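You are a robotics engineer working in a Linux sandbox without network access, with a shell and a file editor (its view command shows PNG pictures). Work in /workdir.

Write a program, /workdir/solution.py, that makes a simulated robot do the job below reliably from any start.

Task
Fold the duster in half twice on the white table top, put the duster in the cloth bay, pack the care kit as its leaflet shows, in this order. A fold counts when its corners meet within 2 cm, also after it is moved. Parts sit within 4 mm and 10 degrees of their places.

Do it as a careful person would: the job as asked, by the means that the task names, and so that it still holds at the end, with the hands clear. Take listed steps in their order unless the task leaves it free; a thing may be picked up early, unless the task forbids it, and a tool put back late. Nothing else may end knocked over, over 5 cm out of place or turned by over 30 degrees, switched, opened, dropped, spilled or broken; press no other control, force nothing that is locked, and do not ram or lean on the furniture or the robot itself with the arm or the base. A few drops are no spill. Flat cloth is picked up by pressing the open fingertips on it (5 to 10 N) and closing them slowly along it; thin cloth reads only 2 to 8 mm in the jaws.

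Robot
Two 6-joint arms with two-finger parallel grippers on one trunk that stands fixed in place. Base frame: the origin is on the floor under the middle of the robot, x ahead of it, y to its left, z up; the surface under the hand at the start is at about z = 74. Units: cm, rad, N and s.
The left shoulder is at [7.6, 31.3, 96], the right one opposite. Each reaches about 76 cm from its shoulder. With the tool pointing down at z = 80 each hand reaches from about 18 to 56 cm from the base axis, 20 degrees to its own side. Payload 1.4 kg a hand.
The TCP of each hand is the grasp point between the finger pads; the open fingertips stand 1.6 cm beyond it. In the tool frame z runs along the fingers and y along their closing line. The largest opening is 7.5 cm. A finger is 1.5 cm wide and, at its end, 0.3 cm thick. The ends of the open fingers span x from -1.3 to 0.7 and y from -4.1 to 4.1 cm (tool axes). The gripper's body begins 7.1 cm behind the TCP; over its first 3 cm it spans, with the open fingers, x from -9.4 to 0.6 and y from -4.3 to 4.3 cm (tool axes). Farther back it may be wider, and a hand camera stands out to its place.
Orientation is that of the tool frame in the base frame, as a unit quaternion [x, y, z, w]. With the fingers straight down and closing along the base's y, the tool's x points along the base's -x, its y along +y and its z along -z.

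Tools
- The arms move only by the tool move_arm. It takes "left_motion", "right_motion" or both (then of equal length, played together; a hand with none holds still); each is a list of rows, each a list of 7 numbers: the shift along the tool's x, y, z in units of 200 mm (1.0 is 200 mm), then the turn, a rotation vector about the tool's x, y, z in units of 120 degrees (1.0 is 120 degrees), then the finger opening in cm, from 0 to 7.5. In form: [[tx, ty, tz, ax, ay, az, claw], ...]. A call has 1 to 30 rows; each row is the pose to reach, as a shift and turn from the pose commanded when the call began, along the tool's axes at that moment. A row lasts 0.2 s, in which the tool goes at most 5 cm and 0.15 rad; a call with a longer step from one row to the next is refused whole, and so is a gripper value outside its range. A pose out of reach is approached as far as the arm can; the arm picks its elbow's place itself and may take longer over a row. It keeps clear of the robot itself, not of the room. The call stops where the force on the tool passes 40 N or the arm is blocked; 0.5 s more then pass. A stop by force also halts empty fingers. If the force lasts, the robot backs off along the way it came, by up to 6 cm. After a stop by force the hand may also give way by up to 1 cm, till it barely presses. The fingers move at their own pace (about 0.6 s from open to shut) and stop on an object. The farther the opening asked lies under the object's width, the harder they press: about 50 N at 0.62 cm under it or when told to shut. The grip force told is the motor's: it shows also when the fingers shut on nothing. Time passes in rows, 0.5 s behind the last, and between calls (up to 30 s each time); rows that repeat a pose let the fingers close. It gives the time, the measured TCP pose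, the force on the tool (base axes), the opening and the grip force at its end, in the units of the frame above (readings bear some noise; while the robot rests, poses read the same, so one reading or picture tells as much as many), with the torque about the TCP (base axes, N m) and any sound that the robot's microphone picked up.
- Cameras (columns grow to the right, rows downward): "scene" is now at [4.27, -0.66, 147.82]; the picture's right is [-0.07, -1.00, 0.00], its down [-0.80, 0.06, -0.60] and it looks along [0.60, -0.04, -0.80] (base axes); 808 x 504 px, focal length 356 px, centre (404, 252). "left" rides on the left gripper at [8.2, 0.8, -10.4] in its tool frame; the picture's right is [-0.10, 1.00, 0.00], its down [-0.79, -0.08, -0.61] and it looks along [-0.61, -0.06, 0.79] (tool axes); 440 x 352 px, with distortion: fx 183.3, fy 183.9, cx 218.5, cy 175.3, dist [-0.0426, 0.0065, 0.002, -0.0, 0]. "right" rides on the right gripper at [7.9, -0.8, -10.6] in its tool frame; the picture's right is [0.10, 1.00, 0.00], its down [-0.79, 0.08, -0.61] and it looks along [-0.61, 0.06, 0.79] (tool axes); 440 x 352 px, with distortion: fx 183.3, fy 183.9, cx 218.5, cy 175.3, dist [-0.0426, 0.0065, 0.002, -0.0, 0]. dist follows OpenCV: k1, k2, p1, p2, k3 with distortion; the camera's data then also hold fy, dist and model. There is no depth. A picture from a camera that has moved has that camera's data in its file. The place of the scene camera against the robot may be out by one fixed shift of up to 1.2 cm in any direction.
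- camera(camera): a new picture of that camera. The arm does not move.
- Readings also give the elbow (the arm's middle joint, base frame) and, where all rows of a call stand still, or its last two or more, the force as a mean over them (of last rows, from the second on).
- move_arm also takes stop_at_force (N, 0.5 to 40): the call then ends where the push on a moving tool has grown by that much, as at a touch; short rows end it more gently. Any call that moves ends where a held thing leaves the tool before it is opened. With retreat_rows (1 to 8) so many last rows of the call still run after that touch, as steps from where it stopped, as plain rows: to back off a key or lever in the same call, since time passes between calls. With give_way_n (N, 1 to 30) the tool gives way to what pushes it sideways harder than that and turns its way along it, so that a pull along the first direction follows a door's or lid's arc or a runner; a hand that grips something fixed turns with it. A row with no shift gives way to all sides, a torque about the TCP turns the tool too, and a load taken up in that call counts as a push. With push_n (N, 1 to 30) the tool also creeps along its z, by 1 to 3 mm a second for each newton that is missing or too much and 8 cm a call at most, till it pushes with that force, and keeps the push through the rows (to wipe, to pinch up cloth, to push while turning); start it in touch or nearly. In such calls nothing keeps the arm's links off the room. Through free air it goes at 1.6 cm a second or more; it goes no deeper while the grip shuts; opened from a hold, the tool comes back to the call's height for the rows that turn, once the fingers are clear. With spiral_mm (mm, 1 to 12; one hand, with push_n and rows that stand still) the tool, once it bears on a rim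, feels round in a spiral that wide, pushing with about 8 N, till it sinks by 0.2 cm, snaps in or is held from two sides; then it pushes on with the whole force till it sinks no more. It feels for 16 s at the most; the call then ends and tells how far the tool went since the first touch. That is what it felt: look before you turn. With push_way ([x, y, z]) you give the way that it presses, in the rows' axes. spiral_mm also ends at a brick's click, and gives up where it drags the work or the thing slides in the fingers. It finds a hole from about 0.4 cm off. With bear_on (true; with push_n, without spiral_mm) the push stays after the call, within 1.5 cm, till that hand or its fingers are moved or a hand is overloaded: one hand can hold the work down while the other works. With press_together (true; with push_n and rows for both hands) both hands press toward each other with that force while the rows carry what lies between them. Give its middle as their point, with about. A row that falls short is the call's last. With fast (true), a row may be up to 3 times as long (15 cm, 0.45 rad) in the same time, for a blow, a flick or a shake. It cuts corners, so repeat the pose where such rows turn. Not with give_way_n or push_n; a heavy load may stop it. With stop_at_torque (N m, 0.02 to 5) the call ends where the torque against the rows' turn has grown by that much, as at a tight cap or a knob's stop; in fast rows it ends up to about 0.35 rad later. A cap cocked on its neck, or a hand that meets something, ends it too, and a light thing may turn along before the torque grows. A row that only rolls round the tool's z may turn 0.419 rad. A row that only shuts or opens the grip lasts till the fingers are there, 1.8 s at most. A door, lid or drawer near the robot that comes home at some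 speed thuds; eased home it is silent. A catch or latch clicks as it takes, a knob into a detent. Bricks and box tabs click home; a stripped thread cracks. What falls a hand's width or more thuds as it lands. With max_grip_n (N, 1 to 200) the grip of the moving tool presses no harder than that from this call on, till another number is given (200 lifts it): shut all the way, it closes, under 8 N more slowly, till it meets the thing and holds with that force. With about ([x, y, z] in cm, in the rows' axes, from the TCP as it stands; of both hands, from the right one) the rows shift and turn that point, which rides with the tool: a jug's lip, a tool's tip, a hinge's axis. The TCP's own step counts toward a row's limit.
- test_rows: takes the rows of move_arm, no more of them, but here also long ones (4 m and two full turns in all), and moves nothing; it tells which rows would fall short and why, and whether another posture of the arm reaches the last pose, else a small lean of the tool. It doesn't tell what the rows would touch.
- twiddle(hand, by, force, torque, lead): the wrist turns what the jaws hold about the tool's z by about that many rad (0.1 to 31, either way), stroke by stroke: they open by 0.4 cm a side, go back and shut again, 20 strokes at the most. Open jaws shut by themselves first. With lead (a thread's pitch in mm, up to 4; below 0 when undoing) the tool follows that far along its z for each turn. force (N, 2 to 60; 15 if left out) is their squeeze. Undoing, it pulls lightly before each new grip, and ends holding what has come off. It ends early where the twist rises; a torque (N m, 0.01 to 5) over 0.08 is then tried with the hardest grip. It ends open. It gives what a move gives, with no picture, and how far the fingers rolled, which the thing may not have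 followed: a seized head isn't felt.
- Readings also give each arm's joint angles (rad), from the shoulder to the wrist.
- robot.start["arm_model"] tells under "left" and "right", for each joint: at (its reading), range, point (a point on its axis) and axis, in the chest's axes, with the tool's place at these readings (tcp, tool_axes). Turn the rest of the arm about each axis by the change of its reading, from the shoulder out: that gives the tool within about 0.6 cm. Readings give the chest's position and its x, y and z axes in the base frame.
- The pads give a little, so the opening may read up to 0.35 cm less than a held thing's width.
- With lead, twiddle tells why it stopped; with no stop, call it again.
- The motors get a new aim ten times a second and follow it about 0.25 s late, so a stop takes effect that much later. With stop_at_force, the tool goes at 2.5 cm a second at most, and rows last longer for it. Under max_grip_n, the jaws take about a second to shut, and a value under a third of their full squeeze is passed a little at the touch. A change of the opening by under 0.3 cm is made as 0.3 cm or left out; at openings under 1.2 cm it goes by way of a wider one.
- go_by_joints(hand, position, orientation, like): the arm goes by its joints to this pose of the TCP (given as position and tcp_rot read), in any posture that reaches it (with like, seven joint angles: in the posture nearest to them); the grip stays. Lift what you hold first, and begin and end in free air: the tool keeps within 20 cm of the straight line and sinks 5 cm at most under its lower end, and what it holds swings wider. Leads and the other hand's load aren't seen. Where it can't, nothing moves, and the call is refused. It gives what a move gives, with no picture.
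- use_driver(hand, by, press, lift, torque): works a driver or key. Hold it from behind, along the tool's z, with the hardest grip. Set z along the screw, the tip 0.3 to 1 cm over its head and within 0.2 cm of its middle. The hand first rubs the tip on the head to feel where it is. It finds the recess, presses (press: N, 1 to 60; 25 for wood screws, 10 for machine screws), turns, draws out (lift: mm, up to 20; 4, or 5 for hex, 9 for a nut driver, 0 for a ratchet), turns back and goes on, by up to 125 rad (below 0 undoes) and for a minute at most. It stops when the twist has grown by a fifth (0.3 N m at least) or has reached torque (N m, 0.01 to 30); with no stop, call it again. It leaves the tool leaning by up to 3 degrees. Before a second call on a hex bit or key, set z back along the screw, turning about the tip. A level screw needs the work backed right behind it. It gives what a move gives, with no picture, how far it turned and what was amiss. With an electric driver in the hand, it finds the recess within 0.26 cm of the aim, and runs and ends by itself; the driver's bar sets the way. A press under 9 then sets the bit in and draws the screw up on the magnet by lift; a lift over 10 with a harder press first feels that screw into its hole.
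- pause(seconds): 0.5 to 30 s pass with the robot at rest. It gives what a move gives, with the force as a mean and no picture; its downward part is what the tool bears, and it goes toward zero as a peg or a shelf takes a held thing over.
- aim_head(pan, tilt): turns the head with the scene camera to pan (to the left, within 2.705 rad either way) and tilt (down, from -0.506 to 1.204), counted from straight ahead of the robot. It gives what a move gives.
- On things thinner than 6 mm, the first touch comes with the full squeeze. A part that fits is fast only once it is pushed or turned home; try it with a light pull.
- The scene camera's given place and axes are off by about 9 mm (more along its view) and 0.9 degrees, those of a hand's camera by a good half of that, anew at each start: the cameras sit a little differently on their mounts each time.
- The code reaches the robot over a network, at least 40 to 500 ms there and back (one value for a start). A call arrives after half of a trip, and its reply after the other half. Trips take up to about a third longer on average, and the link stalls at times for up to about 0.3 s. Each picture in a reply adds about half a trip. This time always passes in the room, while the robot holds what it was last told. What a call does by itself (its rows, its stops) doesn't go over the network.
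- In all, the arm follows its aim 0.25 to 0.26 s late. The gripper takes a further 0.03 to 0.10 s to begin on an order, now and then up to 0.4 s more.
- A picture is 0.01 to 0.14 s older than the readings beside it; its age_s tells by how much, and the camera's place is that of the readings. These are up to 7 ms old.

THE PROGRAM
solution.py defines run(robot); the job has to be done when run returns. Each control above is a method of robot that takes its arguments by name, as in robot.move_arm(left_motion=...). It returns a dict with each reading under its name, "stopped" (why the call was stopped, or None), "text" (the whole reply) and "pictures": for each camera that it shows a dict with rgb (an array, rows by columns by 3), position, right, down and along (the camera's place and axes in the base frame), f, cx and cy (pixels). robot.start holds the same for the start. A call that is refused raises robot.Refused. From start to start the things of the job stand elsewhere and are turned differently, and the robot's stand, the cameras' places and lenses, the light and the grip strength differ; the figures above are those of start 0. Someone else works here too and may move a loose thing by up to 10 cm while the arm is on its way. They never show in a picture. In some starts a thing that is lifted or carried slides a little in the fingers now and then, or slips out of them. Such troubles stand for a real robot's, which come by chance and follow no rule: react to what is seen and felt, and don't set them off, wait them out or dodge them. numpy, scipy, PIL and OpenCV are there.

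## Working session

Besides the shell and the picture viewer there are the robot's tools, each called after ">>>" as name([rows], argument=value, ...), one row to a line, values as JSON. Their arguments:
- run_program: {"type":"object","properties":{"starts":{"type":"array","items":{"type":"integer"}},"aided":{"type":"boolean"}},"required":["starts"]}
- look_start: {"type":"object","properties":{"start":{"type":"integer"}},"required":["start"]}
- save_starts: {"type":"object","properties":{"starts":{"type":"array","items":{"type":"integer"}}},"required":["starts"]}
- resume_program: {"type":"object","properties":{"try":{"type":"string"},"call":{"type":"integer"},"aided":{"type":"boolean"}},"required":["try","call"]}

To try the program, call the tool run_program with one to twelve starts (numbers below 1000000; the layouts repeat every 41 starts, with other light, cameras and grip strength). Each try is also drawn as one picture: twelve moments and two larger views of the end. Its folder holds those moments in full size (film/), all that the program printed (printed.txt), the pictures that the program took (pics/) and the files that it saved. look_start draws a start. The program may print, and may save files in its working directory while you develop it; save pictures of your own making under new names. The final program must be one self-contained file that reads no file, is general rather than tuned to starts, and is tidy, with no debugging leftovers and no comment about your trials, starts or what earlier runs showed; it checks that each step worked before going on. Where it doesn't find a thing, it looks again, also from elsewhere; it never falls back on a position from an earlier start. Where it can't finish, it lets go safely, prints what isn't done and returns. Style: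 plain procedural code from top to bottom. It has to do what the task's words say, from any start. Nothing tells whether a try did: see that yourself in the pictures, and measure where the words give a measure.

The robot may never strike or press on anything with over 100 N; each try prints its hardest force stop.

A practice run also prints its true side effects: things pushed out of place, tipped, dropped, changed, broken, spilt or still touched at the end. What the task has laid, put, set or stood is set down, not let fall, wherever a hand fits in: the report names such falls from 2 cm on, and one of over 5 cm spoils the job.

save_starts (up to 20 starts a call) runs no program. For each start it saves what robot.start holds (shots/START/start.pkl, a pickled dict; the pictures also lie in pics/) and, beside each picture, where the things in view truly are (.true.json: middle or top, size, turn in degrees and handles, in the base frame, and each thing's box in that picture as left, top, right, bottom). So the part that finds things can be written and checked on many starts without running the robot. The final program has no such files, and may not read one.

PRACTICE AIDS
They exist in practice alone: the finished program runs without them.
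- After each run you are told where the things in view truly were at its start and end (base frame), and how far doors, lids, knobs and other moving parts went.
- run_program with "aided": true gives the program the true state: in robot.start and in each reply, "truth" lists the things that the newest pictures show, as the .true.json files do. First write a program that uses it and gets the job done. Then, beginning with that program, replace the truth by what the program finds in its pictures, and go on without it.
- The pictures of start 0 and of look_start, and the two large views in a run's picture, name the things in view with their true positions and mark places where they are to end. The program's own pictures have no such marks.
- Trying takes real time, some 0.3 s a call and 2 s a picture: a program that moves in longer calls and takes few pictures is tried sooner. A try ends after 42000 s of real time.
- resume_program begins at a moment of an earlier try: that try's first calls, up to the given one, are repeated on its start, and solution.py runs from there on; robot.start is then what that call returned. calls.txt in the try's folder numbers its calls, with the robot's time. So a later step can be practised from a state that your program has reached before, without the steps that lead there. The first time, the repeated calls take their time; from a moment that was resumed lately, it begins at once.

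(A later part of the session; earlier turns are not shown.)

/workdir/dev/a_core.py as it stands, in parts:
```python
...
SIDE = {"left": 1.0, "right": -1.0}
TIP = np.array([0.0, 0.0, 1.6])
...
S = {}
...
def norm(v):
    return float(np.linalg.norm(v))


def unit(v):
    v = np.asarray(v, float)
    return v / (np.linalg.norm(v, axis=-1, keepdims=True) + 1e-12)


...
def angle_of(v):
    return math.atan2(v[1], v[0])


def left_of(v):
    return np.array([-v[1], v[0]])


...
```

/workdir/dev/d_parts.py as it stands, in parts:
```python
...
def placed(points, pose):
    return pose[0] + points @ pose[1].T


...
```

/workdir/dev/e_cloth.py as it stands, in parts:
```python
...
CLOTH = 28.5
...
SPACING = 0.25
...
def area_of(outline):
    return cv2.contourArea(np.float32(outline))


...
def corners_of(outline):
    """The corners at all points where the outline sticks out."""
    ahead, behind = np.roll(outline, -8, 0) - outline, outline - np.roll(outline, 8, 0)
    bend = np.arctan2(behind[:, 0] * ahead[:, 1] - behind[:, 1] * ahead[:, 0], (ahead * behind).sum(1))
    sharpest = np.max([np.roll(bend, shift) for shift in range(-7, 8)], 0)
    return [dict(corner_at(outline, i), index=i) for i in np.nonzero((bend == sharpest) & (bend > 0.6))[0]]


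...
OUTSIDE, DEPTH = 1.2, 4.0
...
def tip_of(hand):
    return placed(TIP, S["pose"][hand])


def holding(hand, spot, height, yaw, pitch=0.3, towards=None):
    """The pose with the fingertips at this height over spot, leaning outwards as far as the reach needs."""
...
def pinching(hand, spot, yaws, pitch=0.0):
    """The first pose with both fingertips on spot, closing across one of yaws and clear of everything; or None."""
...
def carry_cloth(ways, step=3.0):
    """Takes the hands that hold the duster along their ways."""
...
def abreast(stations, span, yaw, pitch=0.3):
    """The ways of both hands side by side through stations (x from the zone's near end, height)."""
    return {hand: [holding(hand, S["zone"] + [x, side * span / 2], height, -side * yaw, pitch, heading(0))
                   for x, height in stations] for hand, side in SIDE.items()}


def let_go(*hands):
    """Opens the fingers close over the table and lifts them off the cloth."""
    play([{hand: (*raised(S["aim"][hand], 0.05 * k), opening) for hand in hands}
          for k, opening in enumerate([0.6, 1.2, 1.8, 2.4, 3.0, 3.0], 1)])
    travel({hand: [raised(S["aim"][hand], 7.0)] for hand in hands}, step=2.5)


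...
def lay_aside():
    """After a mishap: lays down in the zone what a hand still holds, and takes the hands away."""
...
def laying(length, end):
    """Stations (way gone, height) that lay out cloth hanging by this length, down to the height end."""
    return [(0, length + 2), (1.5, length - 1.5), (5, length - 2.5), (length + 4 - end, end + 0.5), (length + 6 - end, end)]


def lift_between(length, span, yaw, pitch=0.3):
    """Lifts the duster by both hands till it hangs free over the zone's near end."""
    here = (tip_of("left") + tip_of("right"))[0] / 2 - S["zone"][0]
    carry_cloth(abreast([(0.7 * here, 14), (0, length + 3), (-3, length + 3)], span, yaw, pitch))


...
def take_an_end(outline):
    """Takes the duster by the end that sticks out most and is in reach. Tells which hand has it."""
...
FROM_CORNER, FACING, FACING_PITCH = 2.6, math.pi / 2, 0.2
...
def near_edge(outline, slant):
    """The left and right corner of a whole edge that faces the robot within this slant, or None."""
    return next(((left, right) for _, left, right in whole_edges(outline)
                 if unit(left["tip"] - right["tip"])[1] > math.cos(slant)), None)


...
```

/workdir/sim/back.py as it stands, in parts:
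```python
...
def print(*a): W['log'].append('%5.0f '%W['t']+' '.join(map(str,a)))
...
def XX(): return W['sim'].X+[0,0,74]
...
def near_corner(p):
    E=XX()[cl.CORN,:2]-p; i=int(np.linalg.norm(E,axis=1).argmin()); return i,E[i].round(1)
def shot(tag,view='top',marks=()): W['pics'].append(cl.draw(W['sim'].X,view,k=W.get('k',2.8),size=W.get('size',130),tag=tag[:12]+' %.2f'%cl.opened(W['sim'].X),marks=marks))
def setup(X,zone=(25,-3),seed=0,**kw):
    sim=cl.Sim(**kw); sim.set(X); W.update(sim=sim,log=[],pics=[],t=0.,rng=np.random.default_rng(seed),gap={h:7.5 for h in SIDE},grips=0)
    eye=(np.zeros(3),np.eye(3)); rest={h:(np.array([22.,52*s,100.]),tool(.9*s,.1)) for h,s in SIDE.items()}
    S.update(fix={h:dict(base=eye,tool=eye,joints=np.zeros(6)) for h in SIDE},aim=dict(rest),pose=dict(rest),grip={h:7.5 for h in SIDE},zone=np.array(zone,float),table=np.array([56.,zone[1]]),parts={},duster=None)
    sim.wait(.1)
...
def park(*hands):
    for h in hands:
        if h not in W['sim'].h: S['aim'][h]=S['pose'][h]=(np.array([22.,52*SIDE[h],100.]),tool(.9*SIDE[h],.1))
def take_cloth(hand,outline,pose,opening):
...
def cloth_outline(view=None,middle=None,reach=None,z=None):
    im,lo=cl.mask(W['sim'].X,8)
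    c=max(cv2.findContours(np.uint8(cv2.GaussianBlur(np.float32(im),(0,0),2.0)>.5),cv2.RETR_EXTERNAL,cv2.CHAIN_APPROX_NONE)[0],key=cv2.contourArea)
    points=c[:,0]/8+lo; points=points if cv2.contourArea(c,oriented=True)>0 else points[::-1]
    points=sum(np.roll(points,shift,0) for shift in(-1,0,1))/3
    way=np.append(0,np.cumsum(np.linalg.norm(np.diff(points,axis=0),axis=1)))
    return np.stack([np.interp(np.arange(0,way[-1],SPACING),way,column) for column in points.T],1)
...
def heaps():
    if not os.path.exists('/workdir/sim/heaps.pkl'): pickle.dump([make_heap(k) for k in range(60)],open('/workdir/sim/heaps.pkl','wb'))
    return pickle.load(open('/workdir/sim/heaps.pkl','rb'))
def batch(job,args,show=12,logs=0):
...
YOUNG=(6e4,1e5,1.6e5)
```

View /tmp/m.png

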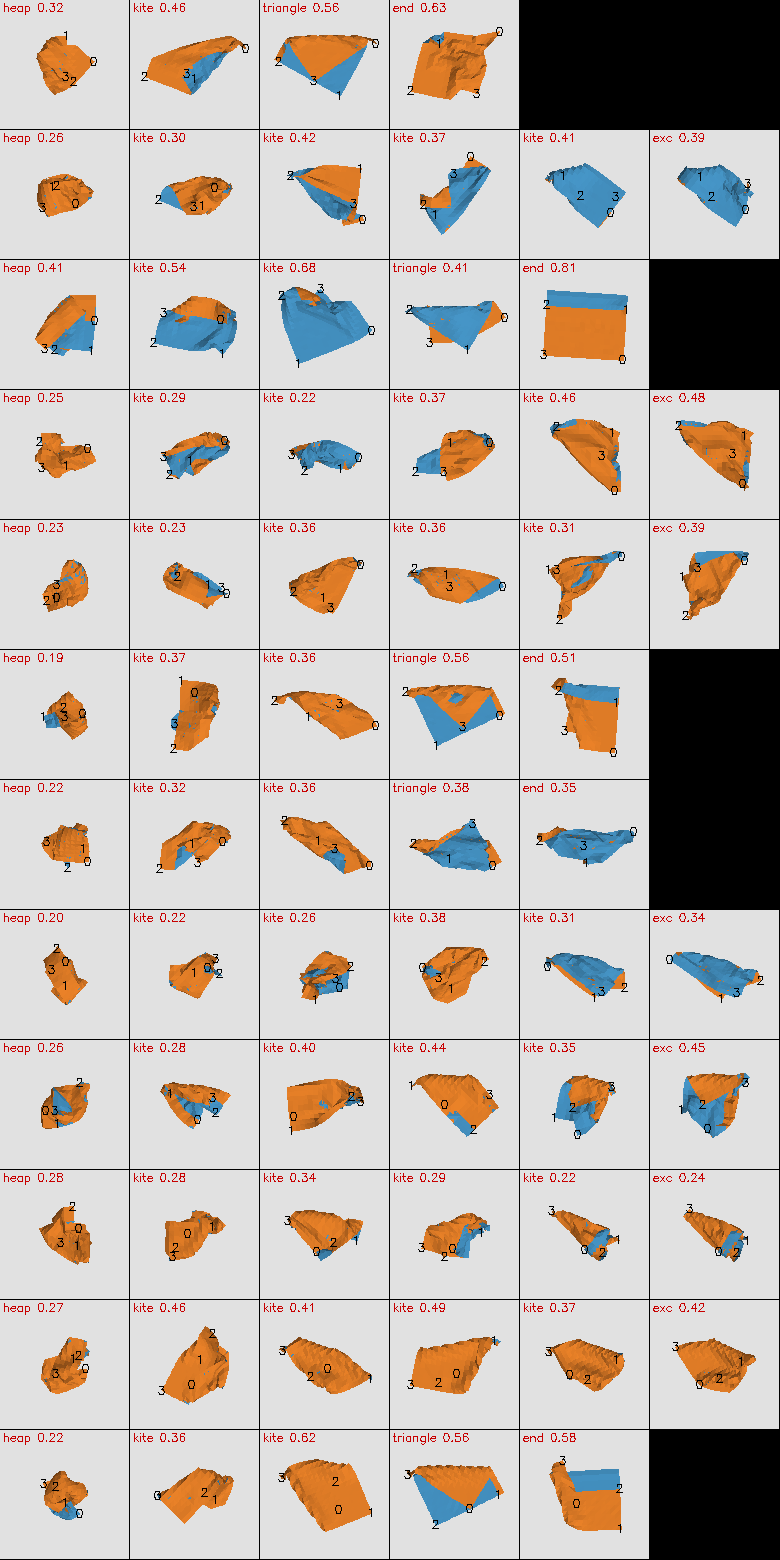

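```bash
cd /workdir/sim; cat > pol.py <<'E'
def hems_of(outline):
    """Straight stretches from a square corner: (points anticlockwise, whether each end is a square corner)."""
    corners=[c for c in corners_of(outline) if c['flaw']<P['flaw']]; hems=[]
    for corner in corners:
        for way in (1,-1):
            leg=outline[(corner['index']+way*np.arange(0,122))%len(outline)]
            count=0
            for k in range(40,len(leg),2):
                chord=unit(leg[k]-leg[3])
                if np.abs((leg[3:k]-leg[3])@left_of(chord)).max()>0.35+0.03*k*SPACING or unit(leg[k]-leg[k-6])@chord<0.85: break
                count=k
            if count:
                far=[c for c in corners if norm(c['tip']-leg[count])<1.5]
                hems.append(dict(points=leg[:count+1][::way],square=(True,bool(far))[::way],length=count*SPACING))
    return hems
def hem_plan(hem):
    pts=hem['points']; ends=[]
    for way,square in zip((1,-1),hem['square']):
        leg=pts[::way]; k=int((FROM_CORNER if square else P['bend'])/SPACING)
        along=unit(leg[k+12]-leg[k-6]); ends.append((leg[k]+left_of(along)*way*(DEPTH-OUTSIDE)/2,along))
    ends.sort(key=lambda e:-e[0][1]); span=norm(ends[0][0]-ends[1][0])
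    if span<P['span'] or (ends[0][0]-ends[1][0])[1]<span*math.cos(P['slant']): return None
    poses={h:pinching(h,spot,[angle_of(along)],FACING_PITCH if span>18 else .35) for h,(spot,along) in zip(SIDE,ends)}
    return None if any(p is None for p in poses.values()) else (span,poses)
def true_hem(poses):
    X=XX(); out=[]
    for p in poses.values():
        k=np.nonzero(np.linalg.norm(X[:,:2]-placed(TIP,p)[:2],axis=1)<1.7)[0]; M=cl.MAT[k]
        out.append(None if not len(k) or np.linalg.norm(M[:,None]-M,axis=2).max()>5 else M.mean(0))
    if any(o is None for o in out): return 'dbl'
    return 'hem' if ((np.abs(out[0])>11)&(np.abs(out[1])>11)&(out[0]*out[1]>0)).any() else 'no'
def best_hem(outline):
    return max(filter(None,map(hem_plan,hems_of(outline))),key=lambda p:p[0],default=None)
def trail_way(hand):
    side,here=SIDE[hand],tip_of(hand)[:2]
    first,last=S['zone']+[P['x0'],-P['y0']*side],S['zone']+[P['x1'],P['y1']*side]
    way=[(here,8),(0.6*here+0.4*(S['zone']+[12,0]),28),(first+[5,6*side],40),(first,40)]+[(first+(last-first)*f,h) for f,h in P['prof']]
    return [holding(hand,spot,height,P['yaw']*side) for spot,height in way]
def trail(outline):
    hand,_=take_an_end(outline); carry_cloth({hand:trail_way(hand)},P['step']); let_go(hand); park(hand)
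def by_hem(outline,plan):
    span,poses=plan
    for h in SIDE: take_cloth(h,outline,poses[h],DEPTH+OUTSIDE)
    L=CLOTH-DEPTH+1; pitch=FACING_PITCH if span>18 else .35
    lift_between(L+P['extra'],span,FACING,pitch)
    if P.get('hangpic'): shot('hang','front')
    carry_cloth(abreast([(x-3,h) for x,h in laying(L+P['extra'],2.0)],span,FACING,pitch)); let_go(*SIDE); park(*SIDE)
P=dict(flaw=1.2,bend=3.5,span=13,slant=.9,x0=3,y0=17,x1=25,y1=20,prof=[(.1,35),(.9,4),(1,2)],yaw=-.7,step=3.5,extra=1)
def episode(k,steps=6):
    setup(H[k],seed=k,young=YOUNG[k%3]); seq=''
    for _ in range(steps):
        outline=cloth_outline(); plan=best_hem(outline)
        if plan and seq[-2:]=='HH' and area_of(outline)<520: plan=None
        kind=plan and true_hem(plan[1]); shot('%s%.0f'%(kind,plan[0]) if plan else '',marks=[placed(TIP,p)-[0,0,74] for p in plan[1].values()] if plan else ())
        if plan and plan[0]>21 and kind=='hem' and area_of(outline)>500: return seq+'!'
        try:
            if plan: seq+='H'; by_hem(outline,plan)
            else: seq+='t'; trail(outline)
        except LostHold: seq+='x'; lay_aside()
    shot('end'); return seq
E
cat > x3.py <<'E'
exec(open('back.py').read()); exec(open('pol.py').read())
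import time; t=time.time(); H=heaps(); P['hangpic']=1
out=batch(episode,range(12)); builtins.print([o[0] for o in out],time.time()-t)
E
timeout 570 python3 x3.py
```

```text
['tH!', 'tttHHt', 'tttHHH', 'ttttHH', 'tttttH', 'ttHttH', 'ttHttt', 'tttttH', 'tHHHtt', 'tt!', 'ttHtHH', 'tttHHt'] 210.84353947639465
```

View /tmp/m.png

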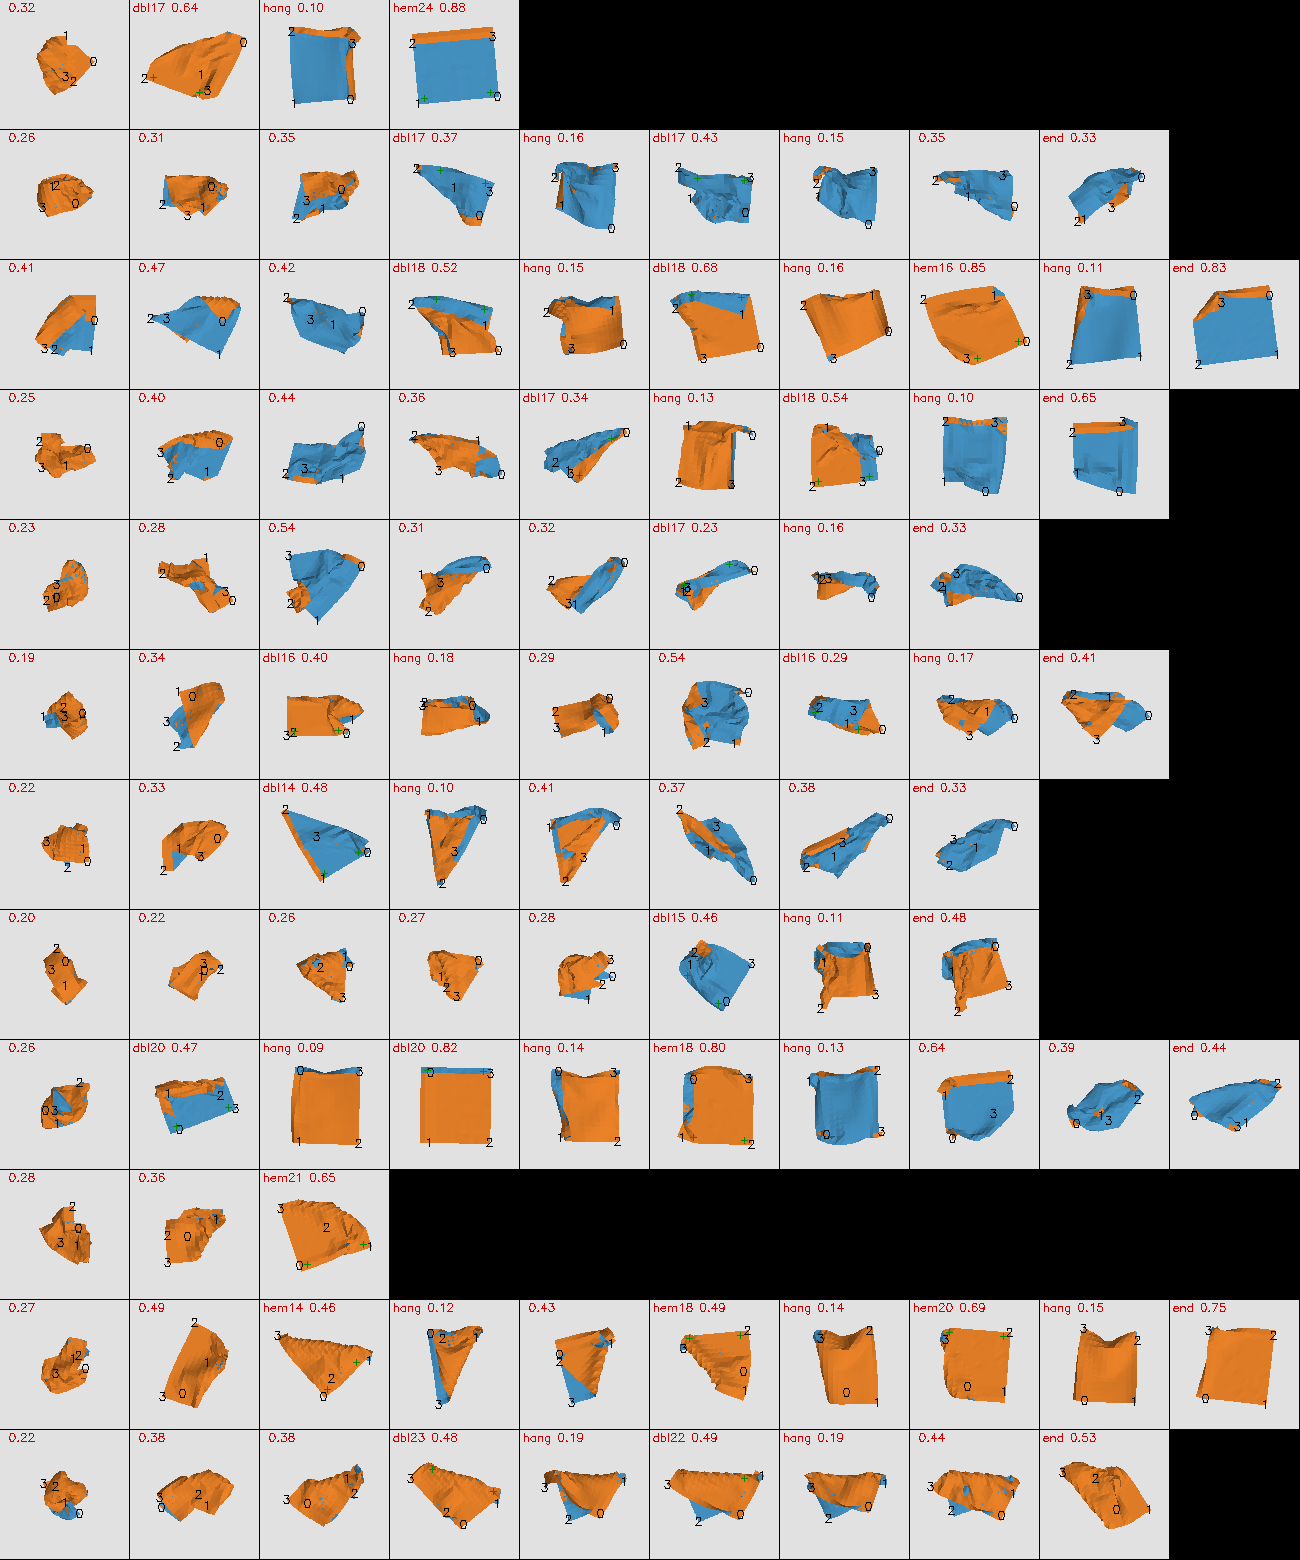

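```bash
cd /workdir/sim; cat > pol2.py <<'E'
exec(open('pol.py').read())
P.update(flaw=1.3,bend=3.0,span=13,slant=1.0,inset=2.8,tol=(0.5,0.05),turn=0.8,extra=2,shake=0,W=5.2,minends=15)
def hems_of(outline):
    corners=[c for c in corners_of(outline) if c['flaw']<P['flaw']]; hems=[]
    for corner in corners:
        for way in (1,-1):
            leg=outline[(corner['index']+way*np.arange(0,122))%len(outline)]
            count=0
            for k in range(40,len(leg),2):
                chord=unit(leg[k]-leg[3])
                if np.abs((leg[3:k]-leg[3])@left_of(chord)).max()>P['tol'][0]+P['tol'][1]*k*SPACING or unit(leg[k]-leg[k-8])@chord<P['turn']: break
                count=k
            if count:
                far=[c for c in corners if norm(c['tip']-leg[count])<2]
                hems.append(dict(points=leg[:count+1][::way],square=(True,bool(far))[::way],length=count*SPACING,flaw=corner['flaw']))
    return hems
def hem_plan(hem):
    pts=hem['points']; ends=[]
    if unit(pts[0]-pts[-1])[1]<math.cos(P['slant']): return None
    for way,square in zip((1,-1),hem['square']):
        leg=pts[::way]; k=int((FROM_CORNER if square else P['bend'])/SPACING)
        along=unit(leg[k+14]-leg[k-4]); ends.append((leg[k]+left_of(along)*way*P['inset'],along))
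    span=norm(ends[0][0]-ends[1][0])
    if span<P['span']: return None
    poses={h:pinching(h,spot,[angle_of(along)+t for t in(0,.3,-.3)],FACING_PITCH if span>18 else .35) for h,(spot,along) in zip(SIDE,ends)}
    return None if any(p is None for p in poses.values()) else (span+4*sum(hem['square'])-3*hem['flaw'],poses)
def ends_plan(outline):
    C=corners_of(outline); middle=outline.mean(0); opts=[]
    for a in C:
        for b in C:
            d=a['tip']-b['tip']
            if norm(d)>P['minends']+5 and d[1]>norm(d)*math.cos(P['slant']):
                opts.append((min(norm(d),30)-P.get('wf',4)*(min(a['flaw'],1.5)+min(b['flaw'],1.5))-P.get('wx',.6)*((a['tip']+b['tip'])/2-middle)[0],a,b))
    for score,a,b in sorted(opts,key=lambda o:-o[0]):
        poses={}
        for h,c,o in zip(SIDE,(a,b),(b,a)):
            u=unit(o['tip']-c['tip']); inw=unit(c['inward']+.3*u)
            poses[h]=pinching(h,c['tip']+2.9*inw,[angle_of(unit(inw+u*w)) for w in (.5,2,9)],FACING_PITCH)
        if all(p is not None for p in poses.values()): return score,poses
def by_two(outline,poses):
    for h in SIDE: take_cloth(h,outline,poses[h],P['W'])
    span=max(norm(tip_of('left')-tip_of('right'))-1,13); L=CLOTH-DEPTH+1+P['extra']; pitch=FACING_PITCH if span>18 else .35
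    lift_between(L,span,FACING,pitch)
    while span-norm(tip_of('left')-tip_of('right'))<1.2 and span<40:
        span+=2.5; carry_cloth(abreast([(-3,L+3)],span,FACING,pitch))
    span=norm(tip_of('left')-tip_of('right'))
    if P['shake']: shake(span,L,pitch)
    if P.get('hangpic'): shot('hang','front')
    carry_cloth(abreast([(x-3,h) for x,h in laying(L,2.0)],span,FACING,pitch)); let_go(*SIDE); park(*SIDE)
def done(outline):
    e=area_of(outline)>500 and near_edge(outline,.85)
    return bool(e) and all(c['flaw']<1 and norm(near_corner(c['tip'])[1])<1 for c in e)
def episode(k,steps=6):
    setup(H[k],seed=k,young=YOUNG[k%3]); seq=''
    for _ in range(steps+1):
        outline=cloth_outline()
        if done(outline): shot('done'); return seq+'!'
        if _==steps: break
        plan=best_hem(outline); kind='H'
        if plan is None: plan=ends_plan(outline); kind='E'
        shot(kind if plan else '',marks=[placed(TIP,p)-[0,0,74] for p in plan[1].values()] if plan else ())
        try:
            if plan: seq+=kind; by_two(outline,plan[1])
            else: seq+='t'; trail(outline)
        except LostHold: seq+='x'; lay_aside()
    shot('end'); return seq
E
cat > x3.py <<'E'
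exec(open('back.py').read()); exec(open('pol2.py').read())
import time; t=time.time(); H=heaps(); P['hangpic']=1
out=batch(episode,range(12)); builtins.print([o[0] for o in out],time.time()-t)
E
timeout 570 python3 x3.py
```

```text
['EEH!', 'EEEEEH', 'EH!', 'EE!', 'EE!', 'tEEHH!', 'tEHHHE', 'tEEEHH!', 'EHEHHH!', 'EHHEH!', 'EEEH!', 'tEH!'] 185.65318202972412
```

View /tmp/m.png

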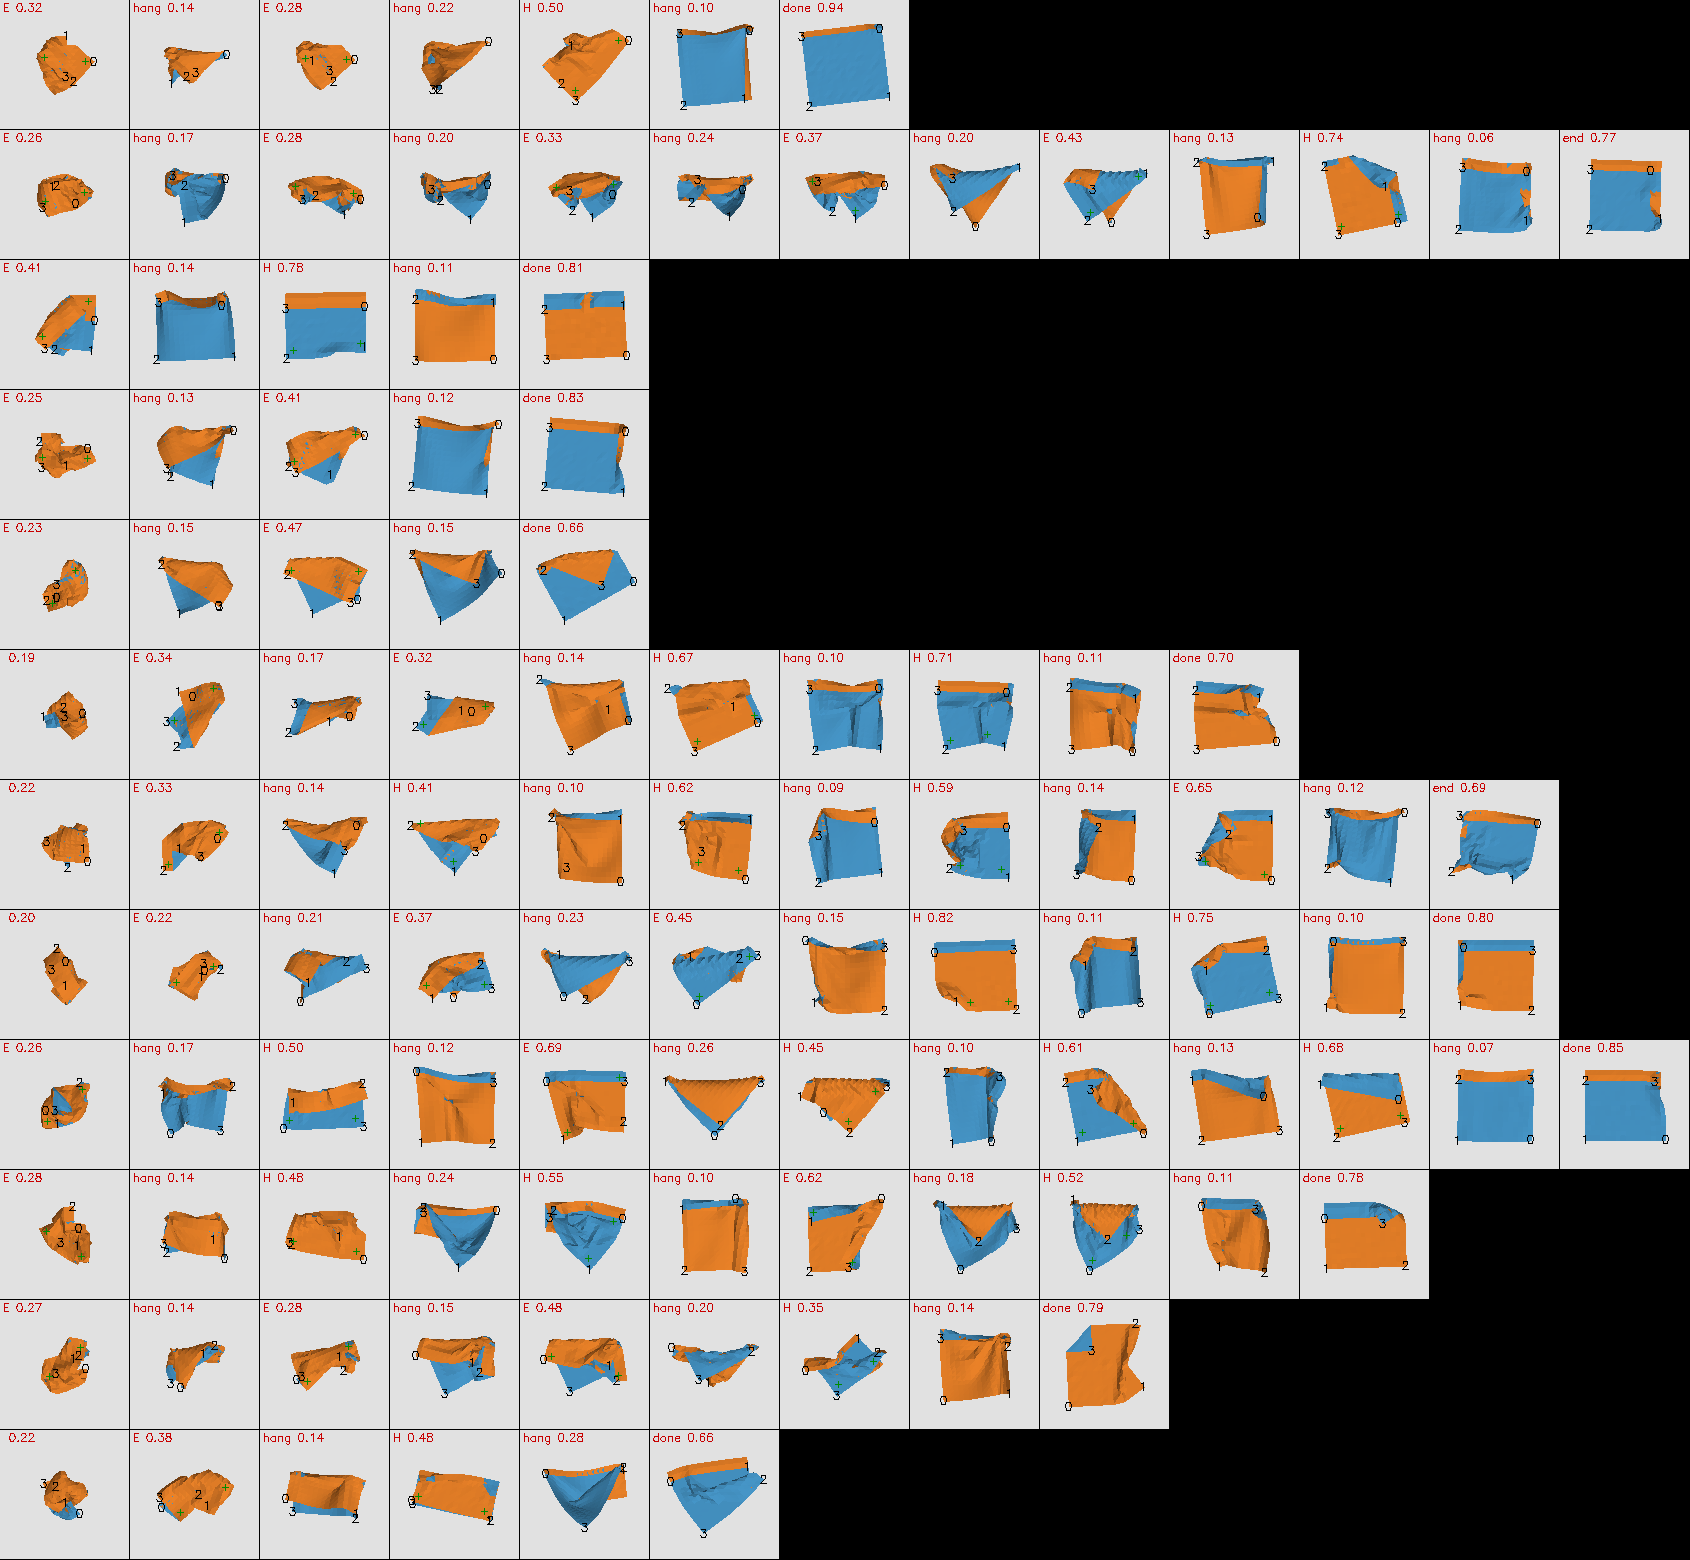

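```bash
cd /workdir; ls; ls dev sim runs | head -150; wc -l dev/*.py sim/*.py
```

```text
dev
mont.py
pics
runs
shots
sim
solution.py
start0
summ.py
summ2.py
t1.py
dev:
a_core.py
b_cal.py
c_see.py
cl0.py
cl1.py
cl2.py
core0.py
core1.py
crop.py
d_parts.py
dbg0.py
dbg1.py
dbg2.py
dbg3.py
dz.py
e1.py
e10.py
e11.py
e2.py
e3.py
e4.py
e5.py
e6.py
e7.py
e8.py
e9.py
e_cloth.py
e_cloth_old.py
f1.py
f2.py
g0.py
g1.py
g2.py
g3.py
g4.py
g5.py
k1.py
k10.py
k11.py
k12.py
k2.py
k3.py
k4.py
k5.py
k6.py
k7.py
k8.py
k9.py
m16.py
mk.sh
multi.py
p1.py
p2.py
p3.py
p4.py
p5.py
p6.py
p7.py
p8.py
show.py
sum.sh
t2.py
t3.py
t4.py
t5.py
t6.py
t7.py
t8.py
t9.py
t_ik.py
tops.py
vis0.py
zoom.py

runs:
002_start1
004_start0
005_start0
005_start1
005_start5
006_start5
007_start5
008_start5
009_start5
010_start19
010_start5
010_start8
011_start5
012_start5
013_start5
014_start12
014_start20
014_start21
014_start3
014_start9
015_start12
016_start12
016_start18
016_start20
016_start22
016_start3
016_start7
017_start7
018_start7
019_start0
019_start22
020_start0
020_start18
020_start22
020_start3
021_start7
022_start25
022_start3
022_start6
022_start7
023_start18
024_start10
024_start25
024_start3
024_start6
025_start17
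025_start19
025_start25
025_start27
025_start3
025_start6
025_start7
026_start0
026_start12
026_start20
026_start21
026_start3
026_start5
026_start8
026_start9
027_start21
028_start21
029_start21
030_start21
031_start21
032_start21
033_start21
034_start21
035_start21
036_start21
037_start21
038_start21
039_start21
   381 dev/a_core.py
   155 dev/b_cal.py
   304 dev/c_see.py
    37 dev/cl0.py
   193 dev/cl1.py
   151 dev/cl2.py
   152 dev/core0.py
   268 dev/core1.py
    11 dev/crop.py
   665 dev/d_parts.py
    32 dev/dbg0.py
    39 dev/dbg1.py
    44 dev/dbg2.py
    40 dev/dbg3.py
     7 dev/dz.py
    37 dev/e1.py
    18 dev/e10.py
    18 dev/e11.py
    14 dev/e2.py
     8 dev/e3.py
     7 dev/e4.py
    27 dev/e5.py
    21 dev/e6.py
    31 dev/e7.py
    18 dev/e8.py
    29 dev/e9.py
   512 dev/e_cloth.py
   317 dev/e_cloth_old.py
    48 dev/f1.py
    57 dev/f2.py
     9 dev/g0.py
    31 dev/g1.py
    23 dev/g2.py
    19 dev/g3.py
     7 dev/g4.py
    45 dev/g5.py
    29 dev/k1.py
    16 dev/k10.py
    26 dev/k11.py
    23 dev/k12.py
    75 dev/k2.py
    17 dev/k3.py
    15 dev/k4.py
    30 dev/k5.py
    36 dev/k6.py
    43 dev/k7.py
    30 dev/k8.py
    49 dev/k9.py
    11 dev/m16.py
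    15 dev/multi.py
    20 dev/p1.py
    44 dev/p2.py
    19 dev/p3.py
     9 dev/p4.py
    12 dev/p5.py
    20 dev/p6.py
    28 dev/p7.py
    12 dev/p8.py
    19 dev/show.py
    19 dev/t2.py
    70 dev/t3.py
    39 dev/t4.py
    20 dev/t5.py
    42 dev/t6.py
    23 dev/t7.py
    20 dev/t8.py
    13 dev/t9.py
     5 dev/t_ik.py
    21 dev/tops.py
    37 dev/vis0.py
     9 dev/zoom.py
   102 sim/back.py
    89 sim/cl.py
    60 sim/pol.py
    66 sim/pol2.py
    17 sim/speed.py
    15 sim/x1.py
     7 sim/x2.py
     3 sim/x3.py
  5050 total
```

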